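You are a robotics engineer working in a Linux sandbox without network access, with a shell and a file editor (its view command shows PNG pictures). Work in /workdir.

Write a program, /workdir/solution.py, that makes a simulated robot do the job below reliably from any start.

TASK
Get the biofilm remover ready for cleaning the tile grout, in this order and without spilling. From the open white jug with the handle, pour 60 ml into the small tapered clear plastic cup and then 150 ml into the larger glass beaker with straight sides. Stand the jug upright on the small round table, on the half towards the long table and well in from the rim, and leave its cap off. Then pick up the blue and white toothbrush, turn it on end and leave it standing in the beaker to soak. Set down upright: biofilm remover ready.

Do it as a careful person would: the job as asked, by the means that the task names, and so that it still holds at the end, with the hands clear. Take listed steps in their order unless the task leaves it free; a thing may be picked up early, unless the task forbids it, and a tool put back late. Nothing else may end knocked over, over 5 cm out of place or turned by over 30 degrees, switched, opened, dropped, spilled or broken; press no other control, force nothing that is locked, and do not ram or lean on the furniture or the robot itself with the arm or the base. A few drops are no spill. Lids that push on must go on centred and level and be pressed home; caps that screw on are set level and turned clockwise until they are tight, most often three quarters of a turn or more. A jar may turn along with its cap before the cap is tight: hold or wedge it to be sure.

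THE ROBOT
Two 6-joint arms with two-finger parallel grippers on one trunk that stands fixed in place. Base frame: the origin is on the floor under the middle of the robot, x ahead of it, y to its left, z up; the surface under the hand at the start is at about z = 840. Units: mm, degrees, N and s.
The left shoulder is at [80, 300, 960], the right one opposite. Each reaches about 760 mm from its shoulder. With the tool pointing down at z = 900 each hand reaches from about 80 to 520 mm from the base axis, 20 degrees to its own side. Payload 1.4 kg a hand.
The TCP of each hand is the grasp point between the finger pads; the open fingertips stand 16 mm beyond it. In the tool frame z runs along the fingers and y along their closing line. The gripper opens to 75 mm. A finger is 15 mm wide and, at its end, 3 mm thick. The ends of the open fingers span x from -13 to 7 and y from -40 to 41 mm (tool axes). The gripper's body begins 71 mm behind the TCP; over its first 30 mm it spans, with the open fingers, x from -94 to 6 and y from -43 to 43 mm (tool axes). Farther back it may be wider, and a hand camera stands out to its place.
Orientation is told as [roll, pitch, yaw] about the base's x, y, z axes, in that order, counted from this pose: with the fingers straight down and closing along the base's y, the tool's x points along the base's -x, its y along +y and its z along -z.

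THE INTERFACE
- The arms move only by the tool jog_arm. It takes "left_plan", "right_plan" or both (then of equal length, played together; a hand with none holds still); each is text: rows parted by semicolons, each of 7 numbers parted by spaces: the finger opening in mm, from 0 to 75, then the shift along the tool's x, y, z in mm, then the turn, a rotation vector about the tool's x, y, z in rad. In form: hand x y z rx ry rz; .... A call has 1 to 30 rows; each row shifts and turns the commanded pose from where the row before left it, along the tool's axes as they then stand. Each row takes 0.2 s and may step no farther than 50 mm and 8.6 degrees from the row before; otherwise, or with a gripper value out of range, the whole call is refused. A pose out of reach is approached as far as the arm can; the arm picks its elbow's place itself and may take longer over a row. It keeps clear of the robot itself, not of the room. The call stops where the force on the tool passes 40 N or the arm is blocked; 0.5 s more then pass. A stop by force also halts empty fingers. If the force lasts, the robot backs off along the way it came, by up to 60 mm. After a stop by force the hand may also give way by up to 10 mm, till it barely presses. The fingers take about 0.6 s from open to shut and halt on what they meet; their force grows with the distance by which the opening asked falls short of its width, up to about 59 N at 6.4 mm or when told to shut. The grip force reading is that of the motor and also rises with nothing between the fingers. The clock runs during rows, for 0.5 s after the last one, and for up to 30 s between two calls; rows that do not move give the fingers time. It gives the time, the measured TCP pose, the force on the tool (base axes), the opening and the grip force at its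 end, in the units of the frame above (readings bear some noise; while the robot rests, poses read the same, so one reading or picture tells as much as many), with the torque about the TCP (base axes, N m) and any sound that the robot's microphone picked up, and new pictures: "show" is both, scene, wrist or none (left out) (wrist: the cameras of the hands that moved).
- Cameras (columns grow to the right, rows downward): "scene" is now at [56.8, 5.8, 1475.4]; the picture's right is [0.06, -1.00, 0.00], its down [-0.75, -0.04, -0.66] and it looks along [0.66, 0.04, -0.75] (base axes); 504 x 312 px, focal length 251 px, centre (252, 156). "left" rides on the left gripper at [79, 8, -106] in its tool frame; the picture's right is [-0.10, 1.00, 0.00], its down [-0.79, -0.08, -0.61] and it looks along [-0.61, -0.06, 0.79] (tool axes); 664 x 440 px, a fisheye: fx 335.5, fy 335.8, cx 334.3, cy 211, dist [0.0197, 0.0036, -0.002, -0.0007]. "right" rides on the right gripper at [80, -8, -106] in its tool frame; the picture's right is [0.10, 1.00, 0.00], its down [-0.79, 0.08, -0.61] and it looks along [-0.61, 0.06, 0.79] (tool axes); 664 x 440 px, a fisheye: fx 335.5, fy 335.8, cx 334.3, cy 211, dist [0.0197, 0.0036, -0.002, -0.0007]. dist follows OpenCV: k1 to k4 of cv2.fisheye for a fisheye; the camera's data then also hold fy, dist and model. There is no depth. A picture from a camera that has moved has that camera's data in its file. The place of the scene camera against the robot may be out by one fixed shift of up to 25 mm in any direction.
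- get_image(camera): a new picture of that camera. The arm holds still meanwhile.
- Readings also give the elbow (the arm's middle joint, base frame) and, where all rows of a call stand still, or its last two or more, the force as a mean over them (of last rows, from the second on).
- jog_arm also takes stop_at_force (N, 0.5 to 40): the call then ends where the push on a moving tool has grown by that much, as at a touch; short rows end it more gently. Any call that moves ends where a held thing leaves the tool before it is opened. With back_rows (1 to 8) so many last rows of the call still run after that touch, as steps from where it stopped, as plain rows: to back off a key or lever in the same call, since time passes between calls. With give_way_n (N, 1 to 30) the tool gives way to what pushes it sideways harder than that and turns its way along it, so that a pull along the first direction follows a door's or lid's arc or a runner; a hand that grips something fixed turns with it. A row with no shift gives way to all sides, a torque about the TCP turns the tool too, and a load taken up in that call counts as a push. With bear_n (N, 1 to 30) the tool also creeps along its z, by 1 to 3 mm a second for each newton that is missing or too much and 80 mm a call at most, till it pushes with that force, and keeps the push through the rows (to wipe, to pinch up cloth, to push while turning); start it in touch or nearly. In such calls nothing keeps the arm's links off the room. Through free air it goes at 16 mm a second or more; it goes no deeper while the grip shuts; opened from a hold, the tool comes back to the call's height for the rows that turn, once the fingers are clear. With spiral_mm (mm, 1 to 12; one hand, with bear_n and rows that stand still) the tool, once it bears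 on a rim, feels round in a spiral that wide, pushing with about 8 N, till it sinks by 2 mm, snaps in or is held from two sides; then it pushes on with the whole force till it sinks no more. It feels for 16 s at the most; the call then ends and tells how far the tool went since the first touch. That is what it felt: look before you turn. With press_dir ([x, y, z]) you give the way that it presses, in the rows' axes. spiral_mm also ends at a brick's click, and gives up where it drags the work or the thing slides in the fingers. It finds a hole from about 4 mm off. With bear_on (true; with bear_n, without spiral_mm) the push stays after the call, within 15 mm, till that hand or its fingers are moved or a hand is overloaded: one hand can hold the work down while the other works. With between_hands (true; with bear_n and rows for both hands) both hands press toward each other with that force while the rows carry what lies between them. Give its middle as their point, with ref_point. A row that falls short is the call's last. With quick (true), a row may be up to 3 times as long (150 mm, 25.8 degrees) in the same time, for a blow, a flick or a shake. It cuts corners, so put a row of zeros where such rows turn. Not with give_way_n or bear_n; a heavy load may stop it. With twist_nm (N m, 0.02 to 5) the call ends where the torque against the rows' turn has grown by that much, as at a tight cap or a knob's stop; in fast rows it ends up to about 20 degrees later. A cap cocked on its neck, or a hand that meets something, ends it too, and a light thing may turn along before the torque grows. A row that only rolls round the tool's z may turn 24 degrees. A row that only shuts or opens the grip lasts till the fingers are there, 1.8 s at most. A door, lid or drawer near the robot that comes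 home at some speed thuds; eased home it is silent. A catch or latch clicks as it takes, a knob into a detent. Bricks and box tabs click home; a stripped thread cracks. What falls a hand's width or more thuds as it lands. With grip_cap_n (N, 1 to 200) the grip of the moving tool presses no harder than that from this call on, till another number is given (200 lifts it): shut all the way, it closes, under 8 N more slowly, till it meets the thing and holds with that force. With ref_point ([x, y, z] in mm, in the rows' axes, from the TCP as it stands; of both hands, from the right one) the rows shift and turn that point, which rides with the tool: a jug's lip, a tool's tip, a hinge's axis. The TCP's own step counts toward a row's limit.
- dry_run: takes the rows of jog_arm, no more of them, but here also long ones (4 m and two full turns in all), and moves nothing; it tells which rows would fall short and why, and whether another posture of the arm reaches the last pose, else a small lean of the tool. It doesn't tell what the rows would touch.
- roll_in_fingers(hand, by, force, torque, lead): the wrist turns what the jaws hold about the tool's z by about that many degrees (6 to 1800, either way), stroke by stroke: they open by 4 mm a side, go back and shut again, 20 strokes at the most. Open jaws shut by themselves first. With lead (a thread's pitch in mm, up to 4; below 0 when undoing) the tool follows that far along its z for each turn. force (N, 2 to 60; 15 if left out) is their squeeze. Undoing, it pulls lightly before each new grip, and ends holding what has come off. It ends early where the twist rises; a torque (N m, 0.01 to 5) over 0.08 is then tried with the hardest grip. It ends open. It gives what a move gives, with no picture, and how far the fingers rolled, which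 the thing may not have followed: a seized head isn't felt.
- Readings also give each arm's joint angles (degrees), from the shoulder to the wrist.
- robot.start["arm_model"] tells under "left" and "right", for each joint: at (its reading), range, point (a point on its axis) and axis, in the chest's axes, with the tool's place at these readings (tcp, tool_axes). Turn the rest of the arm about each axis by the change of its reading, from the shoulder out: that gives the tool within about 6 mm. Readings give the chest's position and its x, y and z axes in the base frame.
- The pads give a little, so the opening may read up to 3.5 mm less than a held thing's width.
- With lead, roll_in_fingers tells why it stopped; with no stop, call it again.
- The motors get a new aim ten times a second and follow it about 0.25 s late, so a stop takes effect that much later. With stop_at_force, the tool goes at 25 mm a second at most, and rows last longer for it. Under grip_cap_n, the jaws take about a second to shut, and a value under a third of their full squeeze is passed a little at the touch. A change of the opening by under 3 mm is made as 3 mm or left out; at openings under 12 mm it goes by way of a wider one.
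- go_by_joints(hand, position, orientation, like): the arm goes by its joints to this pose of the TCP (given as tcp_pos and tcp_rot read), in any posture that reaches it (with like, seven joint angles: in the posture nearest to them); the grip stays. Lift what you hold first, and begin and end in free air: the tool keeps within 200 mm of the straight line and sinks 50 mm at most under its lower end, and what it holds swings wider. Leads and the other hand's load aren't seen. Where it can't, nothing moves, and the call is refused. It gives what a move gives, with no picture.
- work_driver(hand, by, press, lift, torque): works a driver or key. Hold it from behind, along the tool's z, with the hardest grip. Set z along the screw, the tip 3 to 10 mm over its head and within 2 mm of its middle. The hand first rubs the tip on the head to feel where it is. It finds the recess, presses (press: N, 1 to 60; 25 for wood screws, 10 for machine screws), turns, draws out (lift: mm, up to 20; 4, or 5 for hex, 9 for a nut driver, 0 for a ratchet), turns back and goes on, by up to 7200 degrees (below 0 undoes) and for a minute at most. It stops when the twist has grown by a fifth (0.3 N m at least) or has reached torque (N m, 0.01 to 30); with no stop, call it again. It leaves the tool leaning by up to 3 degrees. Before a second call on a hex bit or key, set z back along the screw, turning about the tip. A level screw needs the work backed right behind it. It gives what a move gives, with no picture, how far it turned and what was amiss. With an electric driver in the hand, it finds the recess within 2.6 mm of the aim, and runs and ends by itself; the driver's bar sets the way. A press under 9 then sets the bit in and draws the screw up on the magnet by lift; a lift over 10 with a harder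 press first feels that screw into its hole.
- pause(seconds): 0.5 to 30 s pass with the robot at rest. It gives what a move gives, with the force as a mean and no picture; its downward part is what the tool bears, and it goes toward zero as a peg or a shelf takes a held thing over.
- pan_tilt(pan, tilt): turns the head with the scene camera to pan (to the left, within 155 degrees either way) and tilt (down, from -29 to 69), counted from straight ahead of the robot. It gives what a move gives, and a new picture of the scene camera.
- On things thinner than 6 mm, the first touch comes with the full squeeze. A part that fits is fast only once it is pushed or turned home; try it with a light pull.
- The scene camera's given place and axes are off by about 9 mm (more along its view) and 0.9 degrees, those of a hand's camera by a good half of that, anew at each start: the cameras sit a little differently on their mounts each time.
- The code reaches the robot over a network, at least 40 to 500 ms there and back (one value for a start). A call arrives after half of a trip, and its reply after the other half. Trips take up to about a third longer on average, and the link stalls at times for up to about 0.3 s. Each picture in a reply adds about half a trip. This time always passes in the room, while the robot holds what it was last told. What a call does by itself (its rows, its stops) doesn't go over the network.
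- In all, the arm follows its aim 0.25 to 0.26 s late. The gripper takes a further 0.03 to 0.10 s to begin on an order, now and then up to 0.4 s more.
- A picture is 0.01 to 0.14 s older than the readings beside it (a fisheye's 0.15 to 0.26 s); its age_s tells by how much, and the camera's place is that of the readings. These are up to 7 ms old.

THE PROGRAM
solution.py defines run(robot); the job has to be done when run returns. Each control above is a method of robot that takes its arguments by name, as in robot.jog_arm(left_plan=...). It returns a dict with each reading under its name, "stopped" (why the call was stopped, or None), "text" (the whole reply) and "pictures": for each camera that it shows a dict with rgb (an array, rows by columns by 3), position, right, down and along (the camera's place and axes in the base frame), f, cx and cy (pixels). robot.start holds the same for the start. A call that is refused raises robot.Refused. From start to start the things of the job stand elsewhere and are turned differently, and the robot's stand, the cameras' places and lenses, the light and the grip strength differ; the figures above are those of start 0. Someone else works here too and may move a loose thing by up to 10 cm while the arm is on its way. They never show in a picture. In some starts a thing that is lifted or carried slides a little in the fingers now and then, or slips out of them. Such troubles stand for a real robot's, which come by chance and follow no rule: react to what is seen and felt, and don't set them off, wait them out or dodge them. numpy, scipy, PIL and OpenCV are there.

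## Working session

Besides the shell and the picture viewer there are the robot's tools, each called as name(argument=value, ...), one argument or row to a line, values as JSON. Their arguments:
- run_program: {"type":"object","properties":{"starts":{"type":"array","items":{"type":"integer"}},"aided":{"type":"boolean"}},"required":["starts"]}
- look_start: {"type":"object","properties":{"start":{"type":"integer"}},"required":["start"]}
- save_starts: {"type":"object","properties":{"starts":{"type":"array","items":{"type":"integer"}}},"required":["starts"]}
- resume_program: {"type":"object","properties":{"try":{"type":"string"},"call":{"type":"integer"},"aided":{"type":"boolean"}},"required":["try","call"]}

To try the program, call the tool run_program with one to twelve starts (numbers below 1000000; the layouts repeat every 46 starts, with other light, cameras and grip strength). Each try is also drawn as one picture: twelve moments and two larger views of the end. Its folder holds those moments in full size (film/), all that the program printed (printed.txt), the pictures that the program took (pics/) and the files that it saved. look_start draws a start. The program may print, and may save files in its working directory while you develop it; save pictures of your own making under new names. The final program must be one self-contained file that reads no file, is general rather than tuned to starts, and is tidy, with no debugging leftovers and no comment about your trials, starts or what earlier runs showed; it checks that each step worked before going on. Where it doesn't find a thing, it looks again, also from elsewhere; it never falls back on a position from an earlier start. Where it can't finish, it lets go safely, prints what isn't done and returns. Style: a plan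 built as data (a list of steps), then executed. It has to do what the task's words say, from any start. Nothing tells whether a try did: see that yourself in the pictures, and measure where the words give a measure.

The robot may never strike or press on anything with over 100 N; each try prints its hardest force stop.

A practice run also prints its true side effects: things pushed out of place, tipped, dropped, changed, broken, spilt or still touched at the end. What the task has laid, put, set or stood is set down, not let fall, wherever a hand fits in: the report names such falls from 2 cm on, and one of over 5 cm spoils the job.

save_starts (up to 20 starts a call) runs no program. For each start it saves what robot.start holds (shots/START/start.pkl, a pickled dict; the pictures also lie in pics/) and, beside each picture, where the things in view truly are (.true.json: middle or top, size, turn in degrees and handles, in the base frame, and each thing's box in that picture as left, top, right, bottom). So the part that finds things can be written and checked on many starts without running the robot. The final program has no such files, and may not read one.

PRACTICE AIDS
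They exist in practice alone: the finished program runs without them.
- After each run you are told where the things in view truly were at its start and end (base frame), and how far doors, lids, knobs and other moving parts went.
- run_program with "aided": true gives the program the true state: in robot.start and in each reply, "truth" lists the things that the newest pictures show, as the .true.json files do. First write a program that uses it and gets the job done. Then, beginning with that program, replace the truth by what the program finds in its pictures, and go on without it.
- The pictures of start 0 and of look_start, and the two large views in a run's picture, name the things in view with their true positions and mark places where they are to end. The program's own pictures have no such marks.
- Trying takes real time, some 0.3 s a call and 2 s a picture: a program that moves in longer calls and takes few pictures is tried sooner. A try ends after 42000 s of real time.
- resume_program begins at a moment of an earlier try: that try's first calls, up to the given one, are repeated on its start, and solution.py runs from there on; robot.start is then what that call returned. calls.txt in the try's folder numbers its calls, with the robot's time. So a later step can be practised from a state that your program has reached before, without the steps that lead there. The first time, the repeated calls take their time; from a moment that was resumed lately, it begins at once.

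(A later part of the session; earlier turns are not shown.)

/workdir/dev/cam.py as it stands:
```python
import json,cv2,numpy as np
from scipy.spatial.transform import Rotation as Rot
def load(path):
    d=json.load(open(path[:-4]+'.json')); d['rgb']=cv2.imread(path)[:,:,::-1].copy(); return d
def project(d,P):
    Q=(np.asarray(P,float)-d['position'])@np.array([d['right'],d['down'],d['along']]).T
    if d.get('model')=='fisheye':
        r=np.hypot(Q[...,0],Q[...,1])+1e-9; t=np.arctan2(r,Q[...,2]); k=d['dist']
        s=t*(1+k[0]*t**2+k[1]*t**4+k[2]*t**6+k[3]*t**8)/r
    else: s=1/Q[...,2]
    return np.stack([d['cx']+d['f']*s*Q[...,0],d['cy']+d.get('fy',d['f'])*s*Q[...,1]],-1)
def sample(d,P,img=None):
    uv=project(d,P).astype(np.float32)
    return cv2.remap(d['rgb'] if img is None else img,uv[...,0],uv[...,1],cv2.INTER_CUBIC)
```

```bash
cd /workdir; cat src/a_kin.py src/b_geo.py; cat dev/mock2.py dev/mk.sh dev/env.py
```

```text
"""Doses the biofilm remover into the cup and the beaker, stands the jug back and puts the toothbrush in to soak.

Lengths are in mm, angles in degrees, poses are (position, rotation matrix) in the robot's base frame.
"""
import math

import cv2
import numpy as np
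from scipy.optimize import least_squares
from scipy.spatial import cKDTree
from scipy.spatial.transform import Rotation


class Trouble(Exception):
    """A step could not be done."""


# ---------------------------------------------------------------- kinematics

TABLE = 840.0
UP = np.array([0.0, 0.0, 1.0])
FINGERS_DOWN = np.diag([-1.0, 1.0, -1.0])
ARM_BASE = {'left': np.array([60.0, 300.0, 960.0]), 'right': np.array([60.0, -300.0, 960.0])}
SHOULDER, UPPER_ARM, FOREARM, ELBOW_OFFSET, WRIST = 20.0, 264.0, 252.2, 13.77, 74.0
WRIST_TO_TCP = np.array([44.0, 0.0, 166.3])
JOINT_LOW = np.array([-148.0, -88.0, 15.0, -88.0, -88.0, -118.0])
JOINT_HIGH = np.array([148.0, 118.0, 175.0, 88.0, 88.0, 118.0])
STIFFNESS = np.array([80.0, 80.0, 80.0, 10.0, 10.0, 10.0])
CAMERA_ON_TOOL = {'left': np.array([79.0, 8.0, -106.0]), 'right': np.array([80.0, -8.0, -106.0])}


def rx(angle):
    c, s = math.cos(math.radians(angle)), math.sin(math.radians(angle))
    return np.array([[1, 0, 0], [0, c, -s], [0, s, c]])


def ry(angle):
    c, s = math.cos(math.radians(angle)), math.sin(math.radians(angle))
    return np.array([[c, 0, s], [0, 1, 0], [-s, 0, c]])


def rz(angle):
    c, s = math.cos(math.radians(angle)), math.sin(math.radians(angle))
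    return np.array([[c, -s, 0], [s, c, 0], [0, 0, 1]])


def turn(vector):
    return Rotation.from_rotvec(np.radians(vector)).as_matrix()


def turn_of(matrix):
    return np.degrees(Rotation.from_matrix(matrix).as_rotvec())


def wrap(angle):
    return (angle + 180.0) % 360.0 - 180.0


def bearing(vector):
    return math.degrees(math.atan2(vector[1], vector[0]))


def towards(azimuth):
    return rz(azimuth)[:, 0]


def on_table(xy, height=0.0):
    return np.array([xy[0], xy[1], TABLE + height])


def aim(azimuth, dip):
    """Tool rotation with the fingers along an azimuth, dipped below level, closing horizontally."""
    return rz(azimuth) @ ry(dip - 90) @ FINGERS_DOWN


def compose(a, b):
    return a[0] + a[1] @ b[0], a[1] @ b[1]


def invert(a):
    return -a[1].T @ a[0], a[1].T


def place(pose, points):
    return pose[0] + np.asarray(points, float) @ pose[1].T


def blend(a, b, share):
    return a[0] + share * (b[0] - a[0]), a[1] @ turn(share * turn_of(a[1].T @ b[1]))


def chain(hand, q):
    """Tool pose, and a point on each joint's axis with its direction."""
    yaw = rz(q[0])
    shoulder = ARM_BASE[hand] + SHOULDER * yaw[:, 0]
    elbow = shoulder + UPPER_ARM * (yaw @ ry(q[1]))[:, 2]
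    wrist = elbow + FOREARM * (yaw @ ry(q[1] + q[2] - ELBOW_OFFSET))[:, 2]
    link = yaw @ ry(q[1] + q[2] + q[3])
    centre = wrist + WRIST * link[:, 2]
    rot = link @ rx(q[4]) @ rz(q[5])
    points = np.array([ARM_BASE[hand], shoulder, elbow, wrist, centre, centre])
    axes = np.array([UP, yaw[:, 1], yaw[:, 1], yaw[:, 1], link[:, 0], rot[:, 2]])
    return (centre + rot @ WRIST_TO_TCP, rot), points, axes


def joints(hand, pose):
    """Joint angles for a tool pose, and the reach that is left to spare."""
    centre = pose[0] - pose[1] @ WRIST_TO_TCP - ARM_BASE[hand]
    yaw = bearing(centre)
    m = rz(-yaw) @ pose[1]
    slope = math.degrees(math.atan2(m[0, 2], m[2, 2]))
    slope += 360 * (slope < -60)
    out = math.hypot(centre[0], centre[1]) - SHOULDER - WRIST * math.sin(math.radians(slope))
    high = centre[2] - WRIST * math.cos(math.radians(slope))
    span = math.hypot(out, high)
    bend = math.acos(min(1.0, max(-1.0, (span ** 2 - UPPER_ARM ** 2 - FOREARM ** 2) / (2 * UPPER_ARM * FOREARM))))
    lean = math.degrees(math.atan2(out, high)
                        - math.atan2(FOREARM * math.sin(bend), UPPER_ARM + FOREARM * math.cos(bend)))
    elbow = math.degrees(bend) + ELBOW_OFFSET
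    swing = math.degrees(math.asin(min(1.0, max(-1.0, -m[1, 2]))))
    roll = math.degrees(math.atan2(m[1, 0], m[1, 1]))
    return np.array([yaw, lean, elbow, slope - lean - elbow, swing, roll]), UPPER_ARM + FOREARM - span


def ease(hand, pose):
    """How far a pose lies within the arm's limits: in mm of reach, a degree of a joint counting as 2 mm."""
    q, spare = joints(hand, pose)
    return min(spare, 2 * np.min(JOINT_HIGH - q), 2 * np.min(np.delete(q - JOINT_LOW, 2)))


def give(hand, q, centre_of_mass):
    """Degrees by which each joint yields to one newton hanging at a point of the tool."""
    pose, points, axes = chain(hand, q)
    torque = np.sum(axes * np.cross(place(pose, centre_of_mass) - points, -UP), axis=1) / 1000
    return np.degrees(torque / STIFFNESS)


# ---------------------------------------------------------------- shapes

def block(x, y, z, step=16.0):
    axes = [np.linspace(a, b, int(abs(b - a) / step) + 2) for a, b in (x, y, z)]
    return np.stack(np.meshgrid(*axes), -1).reshape(-1, 3)


def ring(radius, z, x=0.0, count=16):
    angle = (np.arange(count) + 0.5) * 2 * np.pi / count
    return np.c_[x + radius * np.cos(angle), radius * np.sin(angle), np.full(count, float(z))]


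def rounded(back, front, half, corner, z):
    """Outline of a rectangle with round corners."""
    points = ring(corner, z)
    points[:, 0] += np.where(points[:, 0] > 0, front - corner, back + corner)
    points[:, 1] += np.sign(points[:, 1]) * (half - corner)
    return points


# The small table's frame lies in the middle of its oval top, with x towards the long table.
OVAL = np.array([345.0, 250.0])
LONG_TABLE_EDGE = 260.0


def inside(table, points):
    """About how far points lie within the small table's rim."""
    local = place(invert(table), points)[..., :2]
    size = np.linalg.norm(local / OVAL, axis=-1) + 1e-9
    return (1 - size) * size / (np.linalg.norm(local / OVAL ** 2, axis=-1) + 1e-12)


# The jug's frame stands in the middle of its foot, with x towards the spout.
NECK = np.array([42.0, 0.0, 196.0])
NECK_RADIUS = 17.5
JUG_CLOUD = np.vstack([rounded(-63.5, 63.5, 32, 14, z) for z in np.linspace(0, 135, 10)]
                      + [block((-32, 32), (y, y), (0, 135)) for y in (-32, 32)]
                      + [ring(r, z, NECK[0]) for r, z in ((23, 160), (NECK_RADIUS, 175), (NECK_RADIUS, 196))]
                      + [block((-60, 12), (-8, 8), (150, 190))])
JUG_MASS_CENTRE = np.array([0.0, 0.0, 55.0])
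JUG_FOOT = rounded(-63.5, 63.5, 32, 14, 0.0)
JUG_FOOT = np.vstack([JUG_FOOT, block((-32, 32), (-32, 32), (0, 0), 21)])
BRUSH_CLOUD = np.c_[np.linspace(-95, 95, 12), np.zeros(12), np.full(12, 5.0)]
HAND_BODY = np.vstack([block((-94, 7), (-52, 52), (-101, -71), 24), block((-78, -10), (-34, 34), (-240, -101), 24),
                       block((7, 60), (-12, 12), (-118, -98), 24), block((60, 100), (-22, 22), (-126, -90), 24)])
WIDE_OPEN, NECK_OPENING, BRUSH_OPENING = 75.0, 52.0, 38.0


def hand_cloud(opening):
    """Points on the fingers, the gripper's body and its camera, in the tool's frame."""
    fingers = [[x, side * (opening / 2 + 3 + 19 * t), 16 - 87 * t] for t in np.linspace(0, 1, 7)
               for x in np.linspace(-13 - 81 * t, 7, 6) for side in (-1, 1)]
    return np.vstack([fingers, HAND_BODY])


HAND_CLOUD = hand_cloud(64.0)


def arm_cloud(hand, pose):
    """Points on the hand and around the forearm."""
    _, points, _ = chain(hand, joints(hand, pose)[0])
    line = np.vstack([np.linspace(points[2], points[3], 10), np.linspace(points[3], points[4], 3)])
    return np.vstack([place(pose, HAND_CLOUD)] + [line + 38 * way for way in np.r_[np.eye(3), -np.eye(3)]])


def headroom(points, posts, side, floor=0.0):
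    """Least height of the points over the table and over the posts (x, y, radius, height) that they come near."""
    below = np.full(len(points), floor)
    for x, y, radius, height in posts:
        near = (points[:, 0] - x) ** 2 + (points[:, 1] - y) ** 2 < (radius + side) ** 2
        below[near] = np.maximum(below[near], height)
    return np.min(points[:, 2] - TABLE - below)


def room(points, posts):
    """Least distance of the points from the posts, sideways or above."""
    posts = np.reshape(posts, (-1, 4))
    beside = np.hypot(points[:, :1] - posts[:, 0], points[:, 1:2] - posts[:, 1]) - posts[:, 2]
    return np.min(np.maximum(beside, points[:, 2:] - TABLE - posts[:, 3]), initial=300.0)


def shifted(pose, by):
    return pose[0] + by, pose[1]


def backed(pose, distance):
    return shifted(pose, -distance * pose[1][:, 2])


def heading_of(pose):
    return bearing(pose[1][:, 0])


def radial(point):
    """Azimuth of a point as seen from the right shoulder."""
    return bearing(point[:2] - ARM_BASE['right'][:2])
"""kinematic stand-in with things attached to the hand; catches exceptions and endless loops"""
import sys,pickle,json,copy,importlib.util,os,glob
sys.path.insert(0,'/workdir/dev')
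exec(open('/workdir/src/a_kin.py').read())
def rpy(r): return rz(r[2])@ry(r[1])@rx(r[0])@FINGERS_DOWN
class Refused(Exception): pass
class Mock:
    Refused=Refused
    def __init__(s,st):
        s.start=pickle.load(open(f'/workdir/shots/{st}/start.pkl','rb')); th={}
        for c in ['scene','left','right']:
            for t in json.load(open(f'/workdir/shots/{st}/pics/000_{c}.true.json'))['things']: th.setdefault(t['name'],t)
        b=th['lab beaker']['centre']; th.setdefault('jug cap',dict(name='jug cap',centre=[b[0]-27,b[1]-329,851],yaw=0,tilt=0))
        s.start['truth']=list(th.values()); s.d=copy.deepcopy(s.start); s.th={t['name']:t for t in s.d['truth']}; s.held=None
        s.cmd={h:(np.array(s.d[h+'_tcp_pos']),rpy(s.d[h+'_tcp_rot'])) for h in('left','right')}; s.open={'left':75,'right':75}
        s.P={n:(np.array(s.th[n]['centre']),rz(s.th[n]['yaw'])) for n in('biofilm remover jug','toothbrush')}
    def out(s,cam=None):
        for h in s.cmd:
            p=s.cmd[h]; w=s.open[h]
            if h=='right':
                if w<5 and not s.held:
                    n=min(s.P,key=lambda n:np.linalg.norm(s.P[n][0]-p[0])-60*(n[0]=='b')*(p[0][2]>900)+200*(n[0]=='b')*(p[0][2]<900)); s.held=(n,compose(invert(p),s.P[n]),14 if n[0]=='t' else 34 if p[0][2]>1000 else 60)
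                if w>=5: s.held=None
                if s.held:
                    n,rel,w=s.held
                    if w==60:
                        q0=q=joints(h,p)[0]
                        for _ in range(6): q=q0+9*give(h,q,place(rel,[0,0,-43]))
                        lo,hi=0,1
                        for k in np.linspace(1,0,41):
                            p=chain(h,q0+k*(q-q0))[0]
                            if place(compose(p,rel),[0,0,-98])[2]>839: break
                    c,R=s.P[n]=compose(p,rel)
                    s.th[n].update(centre=list(c),handles=[list(c+R@[28.5,0,84])],yaw=bearing(R[:,0]),tilt=math.degrees(math.acos(min(1,R[2,2]))))
            s.d[h+'_tcp_pos']=[round(float(x),1) for x in p[0]]; s.d[h+'_tcp_rot']=list(Rotation.from_matrix(p[1]@FINGERS_DOWN).as_euler('xyz',degrees=True)); s.d[h+'_width']=w
        s.d['time_s']+=1; r=dict(s.d); r['stopped']=None; r['pictures']={}
        if cam:
            pic=dict(s.start['pictures'][cam])
            if cam!='scene':
                t0=(np.array(s.start[cam+'_tcp_pos']),rpy(s.start[cam+'_tcp_rot'])); t=(np.array(s.d[cam+'_tcp_pos']),rpy(s.d[cam+'_tcp_rot']))
                c=compose(t,compose(invert(t0),(np.array(pic['position']),np.array([pic['right'],pic['down'],pic['along']]).T)))
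                pic.update(position=c[0],right=c[1][:,0],down=c[1][:,1],along=c[1][:,2],rgb=np.full_like(pic['rgb'],90))
            r['pictures'][cam]=pic
        return r
    def jog_arm(s,left_plan=None,right_plan=None,**k):
        for h,pl in (('left',left_plan),('right',right_plan)):
            if not pl: continue
            rows=pl.split(';'); assert len(rows)<=30
            for row in rows:
                v=np.array(row.split(),float); assert np.linalg.norm(v[1:4])<=50 and np.linalg.norm(v[4:])<=0.1501,row
                s.cmd[h]=compose(s.cmd[h],(v[1:4],turn(np.degrees(v[4:])))); s.open[h]=v[0]
                if ease(h,s.cmd[h])<-1: print('MOCK out of reach',h,s.cmd[h][0].round(),joints(h,s.cmd[h]))
        return s.out()
    def go_by_joints(s,hand,position,orientation,**k):
        s.cmd[hand]=(np.array(position),rpy(orientation)); return s.out()
    def pause(s,**k): return s.out()
    def get_image(s,camera): return s.out(camera)
    def pan_tilt(s,**k): return s.out('scene')
if __name__=='__main__':
  for st in sys.argv[1:]:
    os.makedirs('/tmp/mock'+st,exist_ok=True); os.chdir('/tmp/mock'+st)
    sp=importlib.util.spec_from_file_location('sol','/workdir/solution.py'); m=importlib.util.module_from_spec(sp); sp.loader.exec_module(m)
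    m.run(Mock(int(st))); t=open('log.txt').read(); print(st,t[t.index('## EXC'):][-700:] if '## EXC' in t else 'OK '+t.split('\n')[-3][:12]+t.split('\n')[-2])
#!/bin/bash
# mk.sh WATCHDOG extra.py...   builds solution.py with dev hooks
cd /workdir; W=$1; shift
(cat src/[a-z]_*.py; echo; echo "WATCHDOG=$W"; cat dev/hooks.py; for f in "$@"; do cat dev/$f; done) > solution.py
import sys,glob,time,json,pickle,os; sys.path.insert(0,'/workdir/dev')
exec(''.join(open(f).read() for f in sorted(glob.glob('/workdir/src/[a-f]_*.py'))))
from cam import load; from lay import layout
def V(path,opening=75):
    v=View(load(path))
    for h in ('left','right'):
        if path.endswith(h+'.png'): v.cover(h,opening)
    return v
def bgr(v): return np.clip(v.rgb[:,:,::-1],0,255).astype(np.uint8).copy()
def dots(im,uv,col=(0,255,0),sc=1,r=1):
    for p in np.reshape(uv,(-1,2)):
        if np.abs(p).max()<5000: cv2.circle(im,(int((p[0]+.5)*sc*16),int((p[1]+.5)*sc*16)),int(r*16),col,-1,cv2.LINE_AA,4)
def sheet(ims,nc,path='/workdir/dev/g.png',sc=1):
    h=max(i.shape[0] for i in ims); w=max(i.shape[1] for i in ims)
    ims=[cv2.copyMakeBorder(i,0,h-i.shape[0],0,w-i.shape[1],0) for i in ims]
    while len(ims)%nc: ims.append(ims[0]*0)
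    g=np.vstack([np.hstack(ims[i:i+nc]) for i in range(0,len(ims),nc)])
    cv2.imwrite(path,g if sc==1 else cv2.resize(g,None,fx=sc,fy=sc,interpolation=cv2.INTER_AREA))
np.set_printoptions(precision=1,suppress=True,linewidth=170)
```

```bash
cd /workdir; cat src/c_vis.py src/d_things.py
```

```text
# ---------------------------------------------------------------- pictures

PLANK, PLANK_SKEW = 75.3, 19.0


def blur(image, sigma):
    return cv2.GaussianBlur(image, (0, 0), sigma)


def unit(vectors):
    return vectors / (np.linalg.norm(vectors, axis=-1, keepdims=True) + 1e-9)


def lookup(image, uv):
    """Image values at pixel positions of any shape; zero outside the picture."""
    flat = uv.reshape(-1, 2).astype(np.float32)
    rows = np.zeros(((len(flat) // 1024 + 1) * 1024, 2), np.float32)
    rows[:len(flat)] = flat
    values = cv2.remap(image, rows.reshape(-1, 1024, 2), None, cv2.INTER_LINEAR)
    return values.reshape(len(rows), -1)[:len(flat)].reshape(uv.shape[:-1] + image.shape[2:])


class View:
    """A picture with its camera. `pose` starts as the robot reports it and can be corrected from what is seen."""

    def __init__(self, picture, pivot=None):
        self.rgb = np.asarray(picture['rgb'], np.float32)
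        axes = np.array([picture['right'], picture['down'], picture['along']], float).T
        self.pose = self.reported = (np.array(picture['position'], float), Rotation.from_matrix(axes).as_matrix())
        self.pivot = self.pose[0] if pivot is None else pivot
        self.focal = np.array([picture['f'], picture.get('fy', picture['f'])])
        self.centre = np.array([picture['cx'], picture['cy']]) - 0.5
        self.lens = picture.get('dist') if picture.get('model') == 'fisheye' else None
        self.open = np.ones(self.rgb.shape[:2], np.float32)
        self.fields = {}

    def bend(self, angle):
        k, square = self.lens, angle * angle
        return angle * (1 + square * (k[0] + square * (k[1] + square * (k[2] + square * k[3]))))

    def pixels(self, local):
        """Pixel positions of points given in the camera's frame."""
        if self.lens is None:
            scale = 1 / np.maximum(local[..., 2:], 1.0)
        else:
            off = np.hypot(local[..., :1], local[..., 1:2]) + 1e-6
            scale = self.bend(np.minimum(np.arctan2(off, local[..., 2:]), 1.5)) / off
        return self.centre + self.focal * scale * local[..., :2]

    def project(self, points):
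        return self.pixels((points - self.pose[0]) @ self.pose[1])

    def rays(self, uv):
        """Directions, in the camera's frame, of pixel positions."""
        flat = (uv - self.centre) / self.focal
        off = np.linalg.norm(flat, axis=-1, keepdims=True) + 1e-9
        angle = np.arctan(off) if self.lens is None else off
        for _ in range(0 if self.lens is None else 3):
            angle = angle * off / self.bend(angle)
        return np.concatenate([flat / off * np.sin(angle), np.cos(angle)], -1)

    def ground(self, uv, height=0.0):
        """Where the rays through pixels meet a level plane; very far away for those that do not."""
        rays = self.rays(uv) @ self.pose[1].T
        return self.pose[0] + rays * (self.pose[0][2] - TABLE - height) / np.maximum(-rays[..., 2:], 1e-3)

    def field(self, name):
        if name not in self.fields:
            self.fields[name] = getattr(self, 'make_' + name)().astype(np.float32)
        return self.fields[name]

    def make_red(self):
        r, g, _ = cv2.split(blur(self.rgb, 0.7))
        return np.clip(((r - g) / (r + g + 12) - 0.12) / 0.16, 0, 1)

    def make_blue(self):
        r, g, b = cv2.split(blur(self.rgb, 0.6))
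        return np.clip((b - np.maximum(r, g)) / (b + r + 12) / 0.14, 0, 1)

    def make_yellow(self):
        r, g, b = cv2.split(blur(self.rgb, 0.6))
        return np.clip(((g - b) / (g + b + 12) - 0.22) / 0.15, 0, 1) * (r > g)

    def make_green(self):
        r, g, b = cv2.split(blur(self.rgb, 0.6))
        return np.clip(((g - np.maximum(r, b)) / (g + r + 12) - 0.04) / 0.08, 0, 1)

    def make_pale(self):
        r, g, b = cv2.split(blur(self.rgb, 0.6))
        high, low = np.maximum(np.maximum(r, g), b), np.minimum(np.minimum(r, g), b)
        return np.clip((0.24 - (high - low) / (high + low + 12)) / 0.12, 0, 1) * np.clip(high / 25 - 1, 0, 1)

    def make_light(self):
        return np.log(self.rgb + 14)

    def make_edges(self):
        """Edge strength against the surroundings, with its direction as a doubled angle."""
        smooth = blur(self.field('light'), 0.7)
        gx, gy = (cv2.Scharr(smooth, -1, *order) / 32 for order in ((1, 0), (0, 1)))
        xx, yy, xy = ((a * b).mean(2) for a, b in ((gx, gx), (gy, gy), (gx, gy)))
        level = np.maximum(blur(xx + yy, 2.0) * 1.5, xx + yy) + 0.014 ** 2
        return np.dstack([xx - yy, 2 * xy]) / level[..., None] * self.open[..., None]

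    def edges(self, sigma):
        if sigma not in self.fields:
            self.fields[sigma] = blur(self.field('edges'), sigma) * math.hypot(1.2, sigma) / 1.2
        return self.fields[sigma]

    def cover(self, hand, opening):
        """Blinds the parts of a hand's picture that show its own gripper."""
        side = 1 if hand == 'left' else -1
        axes = np.array([[-0.10 * side, 1.0, 0.0], [-0.79, -0.08 * side, -0.61], [-0.61, -0.06 * side, 0.79]]).T
        inner = opening / 2 - 2
        parts = [block((-94, 10), (-66, 66), (-72, -66), 12)]
        parts += [np.array([[x, way * (inner + y), z] for x, y, z in
                            ((9, 0, 18), (-15, 0, 18), (9, 7, 18), (9, 0, -70), (9, 30, -70), (-94, 0, -70),
                             (-94, 30, -70))]) for way in (-1, 1)]
        for part in parts:
            hull = cv2.convexHull(self.pixels((part - CAMERA_ON_TOOL[hand]) @ axes).astype(np.int32))
            cv2.fillConvexPoly(self.open, hull, 0.0)
        self.open = cv2.erode(self.open, np.ones((5, 5), np.uint8))


def refine(score, start, spread, rounds=8, count=160):
    """Climbs to the nearest peak of a score that takes many parameter sets at once."""
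    random = np.random.default_rng(0)
    middle, shape = np.array(start, float), np.diag(np.square(np.array(spread, float)))
    for _ in range(rounds):
        tries = middle + random.standard_normal((count, len(middle))) @ np.linalg.cholesky(shape).T
        best = tries[np.argsort(-score(tries))[:count // 8]]
        shape = 0.25 * shape + 0.75 * (best - middle).T @ (best - middle) / len(best)
        middle = best.mean(0)
    return middle, float(score(middle[None])[0])


def plank_marks(view):
    """Pixels on the dark gaps between red planks, and pixels a little further along each gap."""
    smooth = blur(view.field('light')[..., 0], 1.1)
    xx, yy, xy = (cv2.Sobel(smooth, -1, *order) / 4 for order in ((2, 0), (0, 2), (1, 1)))
    depth = (xx + yy) / 2 + np.hypot((xx - yy) / 2, xy)
    v, u = np.nonzero((depth > 0.018) & (view.open > 0))
    angle = 0.5 * np.arctan2(2 * xy[v, u], xx[v, u] - yy[v, u])
    uv, across = np.c_[u, v].astype(float), np.c_[np.cos(angle), np.sin(angle)]
    before, here, after = (lookup(depth, uv + k * across) for k in (-1, 0, 1))
    sides = [lookup(view.field('red'), uv + k * across) for k in (-5, 5)]
    keep = (here > before) & (here >= after) & (np.minimum(*sides) > 0.8)
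    uv += across * np.clip(0.5 * (before - after) / (before - 2 * here + after - 1e-9), -1, 1)[:, None]
    return uv[keep], (uv + 2 * across[:, ::-1] * [1, -1])[keep]


def plank_heading(view, table):
    """Azimuth of the small table's planks, from a camera whose pose is about right."""
    points = view.ground(plank_marks(view)[0])
    points = points[inside(table, points) > 10][:, :2]
    azimuths = bearing(table[1][:, 0]) + PLANK_SKEW + np.arange(-25, 25, 0.2)
    across = points @ np.array([np.sin(np.radians(azimuths)), -np.cos(np.radians(azimuths))])
    strength = [np.abs(np.exp(2j * np.pi * across / (PLANK * k)).sum(0)) for k in np.arange(0.94, 1.07, 0.01)]
    return float(azimuths[np.max(strength, axis=0).argmax()])


def level_by_planks(view, table, doubt):
    """Corrects a camera's turn and height so that the planks lie flat, evenly spaced and along their heading.

    `doubt` is how far, in degrees, the pose may be out. Returns how well the planks tell the pose (0 = not at all).
    """
    marks = [view.rays(uv) @ view.pose[1].T for uv in plank_marks(view)]
    eye, high = view.pose[0], view.pose[0][2] - TABLE
    along, across = (table[1] @ rz(PLANK_SKEW)).T[:2]
    spots = [ray * high / np.maximum(-ray[:, 2:], 1e-3) for ray in marks]
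    keep = ((marks[0][:, 2] < -0.17) & (inside(table, eye + spots[0]) > -40)
            & (np.abs(unit(spots[1] - spots[0]) @ along) > 0.92))
    rays = marks[0][keep]
    if len(rays) < 60:
        return 0.0
    rays = rays[np.linspace(0, len(rays) - 1, min(len(rays), 240)).astype(int)]
    limits = np.array([doubt, doubt, doubt, 3.0 + doubt])

    def phases(sets):
        turned = np.einsum('nij,mj->nmi', turn(sets[:, :3]), rays)
        return (turned @ across) * (high + sets[:, 3:4]) / np.maximum(-turned[..., 2], 0.05) * 2 * np.pi / PLANK

    def score(sets):
        return np.abs(np.exp(1j * phases(sets)).mean(1)) - 0.01 * np.square(sets / limits).sum(1)

    sets = np.random.default_rng(0).standard_normal((2500, 4)) * limits
    best = max((refine(score, start, limits / 3, 6, 80) for start in sets[np.argsort(-score(sets))[:4]]),
               key=lambda found: found[1])[0]
    reach = high / -(rays @ turn(best[:3]).T)[:, 2]
    pixel = np.maximum(reach / view.focal[0] * np.hypot(1, reach / high * np.abs(rays @ across)), 0.5)

    def misses(p):
        return np.angle(np.exp(1j * (phases(p[None])[0] - p[4]))) * PLANK / (2 * np.pi) / pixel

    start = np.r_[best, np.angle(np.exp(1j * phases(best[None])).mean())]
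    for scale in (3.0, 1.0):
        start = least_squares(lambda p: np.r_[misses(p), p[:4] / limits * 2], start, loss='cauchy', f_scale=scale).x
    good = np.abs(misses(start)) < 1.5
    lines = np.round((phases(start[None])[0] - start[4])[good] / (2 * np.pi))
    if good.mean() < 0.5 or np.sum(np.unique(lines, return_counts=True)[1] >= 8) < 3:
        return 0.0
    swung = view.pivot + turn(start[:3]) @ (eye - view.pivot)
    view.pose = (np.r_[swung[:2], eye[2] + start[3]], turn(start[:3]) @ view.pose[1])
    return float(good.mean())


# ---------------------------------------------------------------- the things and how they look

def tube(path, radius, step=7.0):
    """Samples (point, direction, radius) along a line of points."""
    path, samples = np.array(path, float), []
    for a, b in zip(path, path[1:]):
        count = max(1, round(np.linalg.norm(b - a) / step))
        samples += [np.r_[a + (b - a) * (k + 0.5) / count, unit(b - a), radius] for k in range(count)]
    return np.array(samples)


def loop(points, step=7.0):
    """Samples (point, direction) round a closed line."""
    return tube(np.vstack([points, points[:1]]), 0.0, step)[:, :6]


def flanks(samples, eye):
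    """The two edges that a tube shows to an eye, as samples and their outward normals."""
    normals = unit(np.cross(samples[:, 3:6], samples[:, :3] - eye))
    normals = np.vstack([normals, -normals])
    samples = np.vstack([samples, samples])
    return np.hstack([samples[:, :3] + normals * samples[:, 6:], samples[:, 3:6]]), normals


def cone_sides(eye, x, low, high, step=7.0):
    """The two side edges of an upright round thing between two (radius, z)."""
    off = eye[:2] - [x, 0]
    slope = (high[0] - low[0]) / (high[1] - low[1])
    spread = math.degrees(math.acos(np.clip((low[0] + slope * (eye[2] - low[1])) / np.linalg.norm(off), -1, 1)))
    ways = [towards(bearing(off) + side * spread) for side in (-1, 1)]
    return np.vstack([tube([r * way + [x, 0, z] for r, z in (low, high)], 0.0, step) for way in ways])[:, :6]


def facing(samples, eye):
    """Those samples of an anticlockwise level loop that are on the near side."""
    return samples[np.sum(np.cross(samples[:, 3:6], UP) * (eye - samples[:, :3]), axis=1) > 0]


class Thing:
    """A shape: its edges and colour marks as an eye sees them, and the posts (x, radius, height) that bound it."""
    round, posts, sure = True, (), 0.3

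    def outline(self, eye):
        return np.zeros((0, 6))

    def marks(self, eye):
        return []


class Vessel(Thing):
    """A clear round vessel; its rim and foot both show all round."""

    def __init__(self, foot, rim, height, wall, floor):
        self.foot, self.radius, self.height, self.wall, self.floor = foot, rim, height, wall, floor
        self.rim, self.base = loop(ring(rim, height, count=32)), loop(ring(foot, 1.0, count=20))
        self.posts = [(0, rim + 1.5, height)]

    def outline(self, eye):
        sides = cone_sides(eye, 0, (self.foot, 2), (self.radius - 0.8, self.height - 2), 4.5)
        return np.vstack([self.rim, self.base, sides])

    def marks(self, eye):
        return [('red', np.vstack([ring(self.foot / 2, 0, count=4), [[0, 0, self.height / 3]]]), -0.15)]

    def inner(self, z):
        return self.foot + (self.radius - 0.8 - self.foot) * z / self.height - self.wall

    def volume(self, z):
        low, high = self.inner(self.floor), self.inner(z)
        return np.pi * (z - self.floor) * (low * low + low * high + high * high) / 3000


class Pail(Thing):
    posts = [(0, 108, 186)]
    lid, base = loop(ring(106, 179, count=48), 14), loop(ring(90, 1, count=40), 14)

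    def outline(self, eye):
        top = self.lid if eye[2] > 200 else facing(self.lid, eye)
        return np.vstack([top, facing(self.base, eye), cone_sides(eye, 0, (90, 4), (100, 140), 10)])

    def marks(self, eye):
        return [('pale', np.vstack([ring(90, 175), ring(80, 110), ring(75, 15)]), 0.3)]


class Cap(Thing):
    posts = [(0, 22, 22)]

    def marks(self, eye):
        return [('yellow', np.vstack([ring(17, 21), ring(8, 21)]), 0.7), ('yellow', ring(32, 16), -0.7)]


class Jug(Thing):
    round, posts = False, [(-34, 37, 190), (0, 34, 190), (34, 37, 196)]
    corners = [(tube([(49.5 * a, 18 * b, 6), (49.5 * a, 18 * b, 132)], 14), a, b) for a in (-1, 1) for b in (-1, 1)]
    base = loop(rounded(-62.5, 62.5, 31, 13, 1.0))
    mouth = loop(ring(NECK_RADIUS - 1, 196, NECK[0], 20))
    handle = tube([(6, 0, 168), (-2, 0, 180), (-8, 0, 183), (-40, 0, 183), (-50, 0, 177), (-52, 0, 158)], 7.5, 6)

    def outline(self, eye):
        parts = [facing(self.base, eye), flanks(self.handle, eye)[0],
                 self.mouth if eye[2] > 200 else facing(self.mouth, eye),
                 cone_sides(eye, NECK[0], (NECK_RADIUS, 173), (NECK_RADIUS, 195), 4.5)]
        for samples, a, b in self.corners:
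            edges, normals = flanks(samples, eye)
            parts.append(edges[(normals[:, 0] * a >= 0) & (normals[:, 1] * b > 0)])
        return np.vstack(parts)

    def marks(self, eye):
        body = np.vstack([rounded(-57, 57, 26, 10, z)[::2] for z in (12, 70, 135)] + [ring(9, 182, NECK[0], 6)])
        side = 32 * np.sign(eye[1])
        label = [('green', block((-45, 45), (side, side), (35, 60), 30), 0.1 * np.sign(side))]
        return [('red', body, -0.5), ('pale', body, 0.25)] + (label if abs(eye[1]) > 32 + 0.3 * abs(eye[0]) else [])


class Brush(Thing):
    """The toothbrush's frame lies on the table under its middle, with x towards the head."""
    round, posts = False, [(x, 11, 17) for x in range(-85, 86, 17)]
    shaft = np.vstack([tube([(-88, 0, 4.5), (-10, 0, 4.5)], 6.3), tube([(10, 0, 3.5), (60, 0, 3.5)], 3.8)])

    def outline(self, eye):
        return flanks(self.shaft, eye)[0]

    def marks(self, eye):
        def line(a, b):
            return block((a, b), (0, 0), (7, 7), 4)[::4]

        white = np.vstack([line(-92, -76), line(3, 19)])
        return [('blue', line(-71, -2), 0.6), ('blue', white, -0.3), ('red', line(25, 90), -0.3),
                ('blue', block((-60, -10), (-17, 17), (2, 2), 40), -0.4)]


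THINGS = {'pail': Pail(), 'jug': Jug(), 'beaker': Vessel(34.5, 35.5, 95.0, 1.5, 2.0),
          'cup': Vessel(22.0, 29.5, 68.0, 0.8, 1.5), 'brush': Brush(), 'cap': Cap()}


def posts_of(name, pose):
    return [(*place(pose, [x, 0, 0])[:2], radius, height) for x, radius, height in THINGS[name].posts]


# ---------------------------------------------------------------- finding things

def likeness(view, thing, positions, rotations, sigma, alike=False):
    """How well a picture shows a thing in each of many poses; `alike` if the poses differ only a little."""
    eyes = np.einsum('nji,nj->ni', rotations, view.pose[0] - positions)
    sides = np.zeros(len(eyes)) if alike else np.round(np.arctan2(eyes[:, 1], eyes[:, 0]) * 5)
    origins, axes = (positions - view.pose[0]) @ view.pose[1], rotations.transpose(0, 2, 1) @ view.pose[1]
    origins, axes, scores = origins.astype(np.float32), axes.astype(np.float32), np.zeros(len(eyes))
    for side in np.unique(sides):
        chosen = np.nonzero(sides == side)[0]
        eye = np.median(eyes[chosen], axis=0)
        outline, marks = thing.outline(eye).astype(np.float32), thing.marks(eye)
        for part in np.array_split(chosen, len(chosen) // 3000 + 1):
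            if len(outline):
                points = origins[part, None] + outline[:, :3] @ axes[part]
                uv = view.pixels(points)
                way = unit(view.pixels(points + outline[:, 3:] @ axes[part]) - uv)
                edges = lookup(view.edges(sigma), uv)
                scores[part] += np.mean(edges[..., 0] * (way[..., 1] ** 2 - way[..., 0] ** 2)
                                        - edges[..., 1] * 2 * way[..., 0] * way[..., 1], axis=1)
            for colour, points, weight in marks:
                uv = view.pixels(origins[part, None] + points.astype(np.float32) @ axes[part])
                scores[part] += weight * np.mean(lookup(view.field(colour), uv) * lookup(view.open, uv), axis=1)
    return scores


def standing(sets):
    """Poses on the table from rows of x, y and heading."""
    return np.c_[sets[:, :2], np.full(len(sets), TABLE)], turn(sets[:, 2:3] * UP)


def sharpness(view, position, step):
    """The blur of the edges, in pixels, that suits a search in steps of so many mm."""
    pixels = 0.45 * step * view.focal[0] / np.linalg.norm(position - view.pose[0])
    return min((1.0, 1.5, 2.2, 3.2, 4.5), key=lambda sigma: abs(sigma - pixels))


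def search(views, thing, spots, headings, step):
    """The pose on the table, from among spots and headings, that the pictures show best, and its score."""
    middle = on_table(spots.mean(0))

    def score(sets, step, alike=False):
        total = 0.0
        for view in views:
            if thing.round:
                off = view.pose[0][:2] - sets[:, :2]
                sets = np.c_[sets[:, :2], np.degrees(np.arctan2(off[:, 1], off[:, 0]))]
            total = total + likeness(view, thing, *standing(sets), sharpness(view, middle, step), alike)
        return total / len(views)

    sets = np.vstack([np.c_[spots[:, :2], np.full(len(spots), heading)] for heading in headings])
    scores, found = score(sets, step), []
    for _ in range(5):
        best = sets[np.argmax(scores)]
        scores[(np.hypot(*(sets - best)[:, :2].T) < 2.5 * step) & (np.abs(wrap(sets[:, 2] - best[2])) < 35)] = -9
        best = refine(lambda s: score(s, step, True), best, (step / 2, step / 2, 6), 3, 80)[0]
        found.append(refine(lambda s: score(s, 0, True), best, (step / 4, step / 4, 3), 5, 80))
    best, value = max(found, key=lambda one: one[1])
    return (on_table(best), rz(best[2])), value


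def find_table(view):
    """The small table's pose from the scene camera: a red oval that runs into the long table at one end."""
    red = blur(view.field('red'), 1.5)
    rim = ring(1.0, 0.0, count=48) * np.r_[OVAL, 0]
    free = rim[rim[:, 0] < 0.4 * OVAL[0]]
    outward = unit(free / np.r_[OVAL, 1] ** 2)
    beyond = block((LONG_TABLE_EDGE + 100, LONG_TABLE_EDGE + 400), (0, 500), (0, 0), 150)

    def score(sets, band):
        positions, rotations = standing(sets)

        def redness(points):
            return lookup(red, view.project(positions[:, None] + points @ rotations.transpose(0, 2, 1))).mean(1)

        return (redness(free - band * outward) - redness(free + band * outward - 22 * UP)
                + 0.3 * redness(0.6 * rim) + 0.3 * redness(beyond))

    sets = block((350, 1100), (-700, 500), (0, 0), 35)[::2]
    sets = np.vstack([sets + [0, 0, heading] for heading in range(0, 360, 20)])
    best = refine(lambda s: score(s, 25), sets[np.argmax(score(sets, 35))], (25, 25, 12))[0]
    table = (on_table(best), rz(best[2]))
    table = (table[0], rz(plank_heading(view, table) - PLANK_SKEW))
    level_by_planks(view, table, 1.2)
    best, value = refine(lambda s: score(np.c_[s, np.full(len(s), bearing(table[1][:, 0]))], 9), best[:2], (15, 15))
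    return (on_table(best), table[1]), value
```

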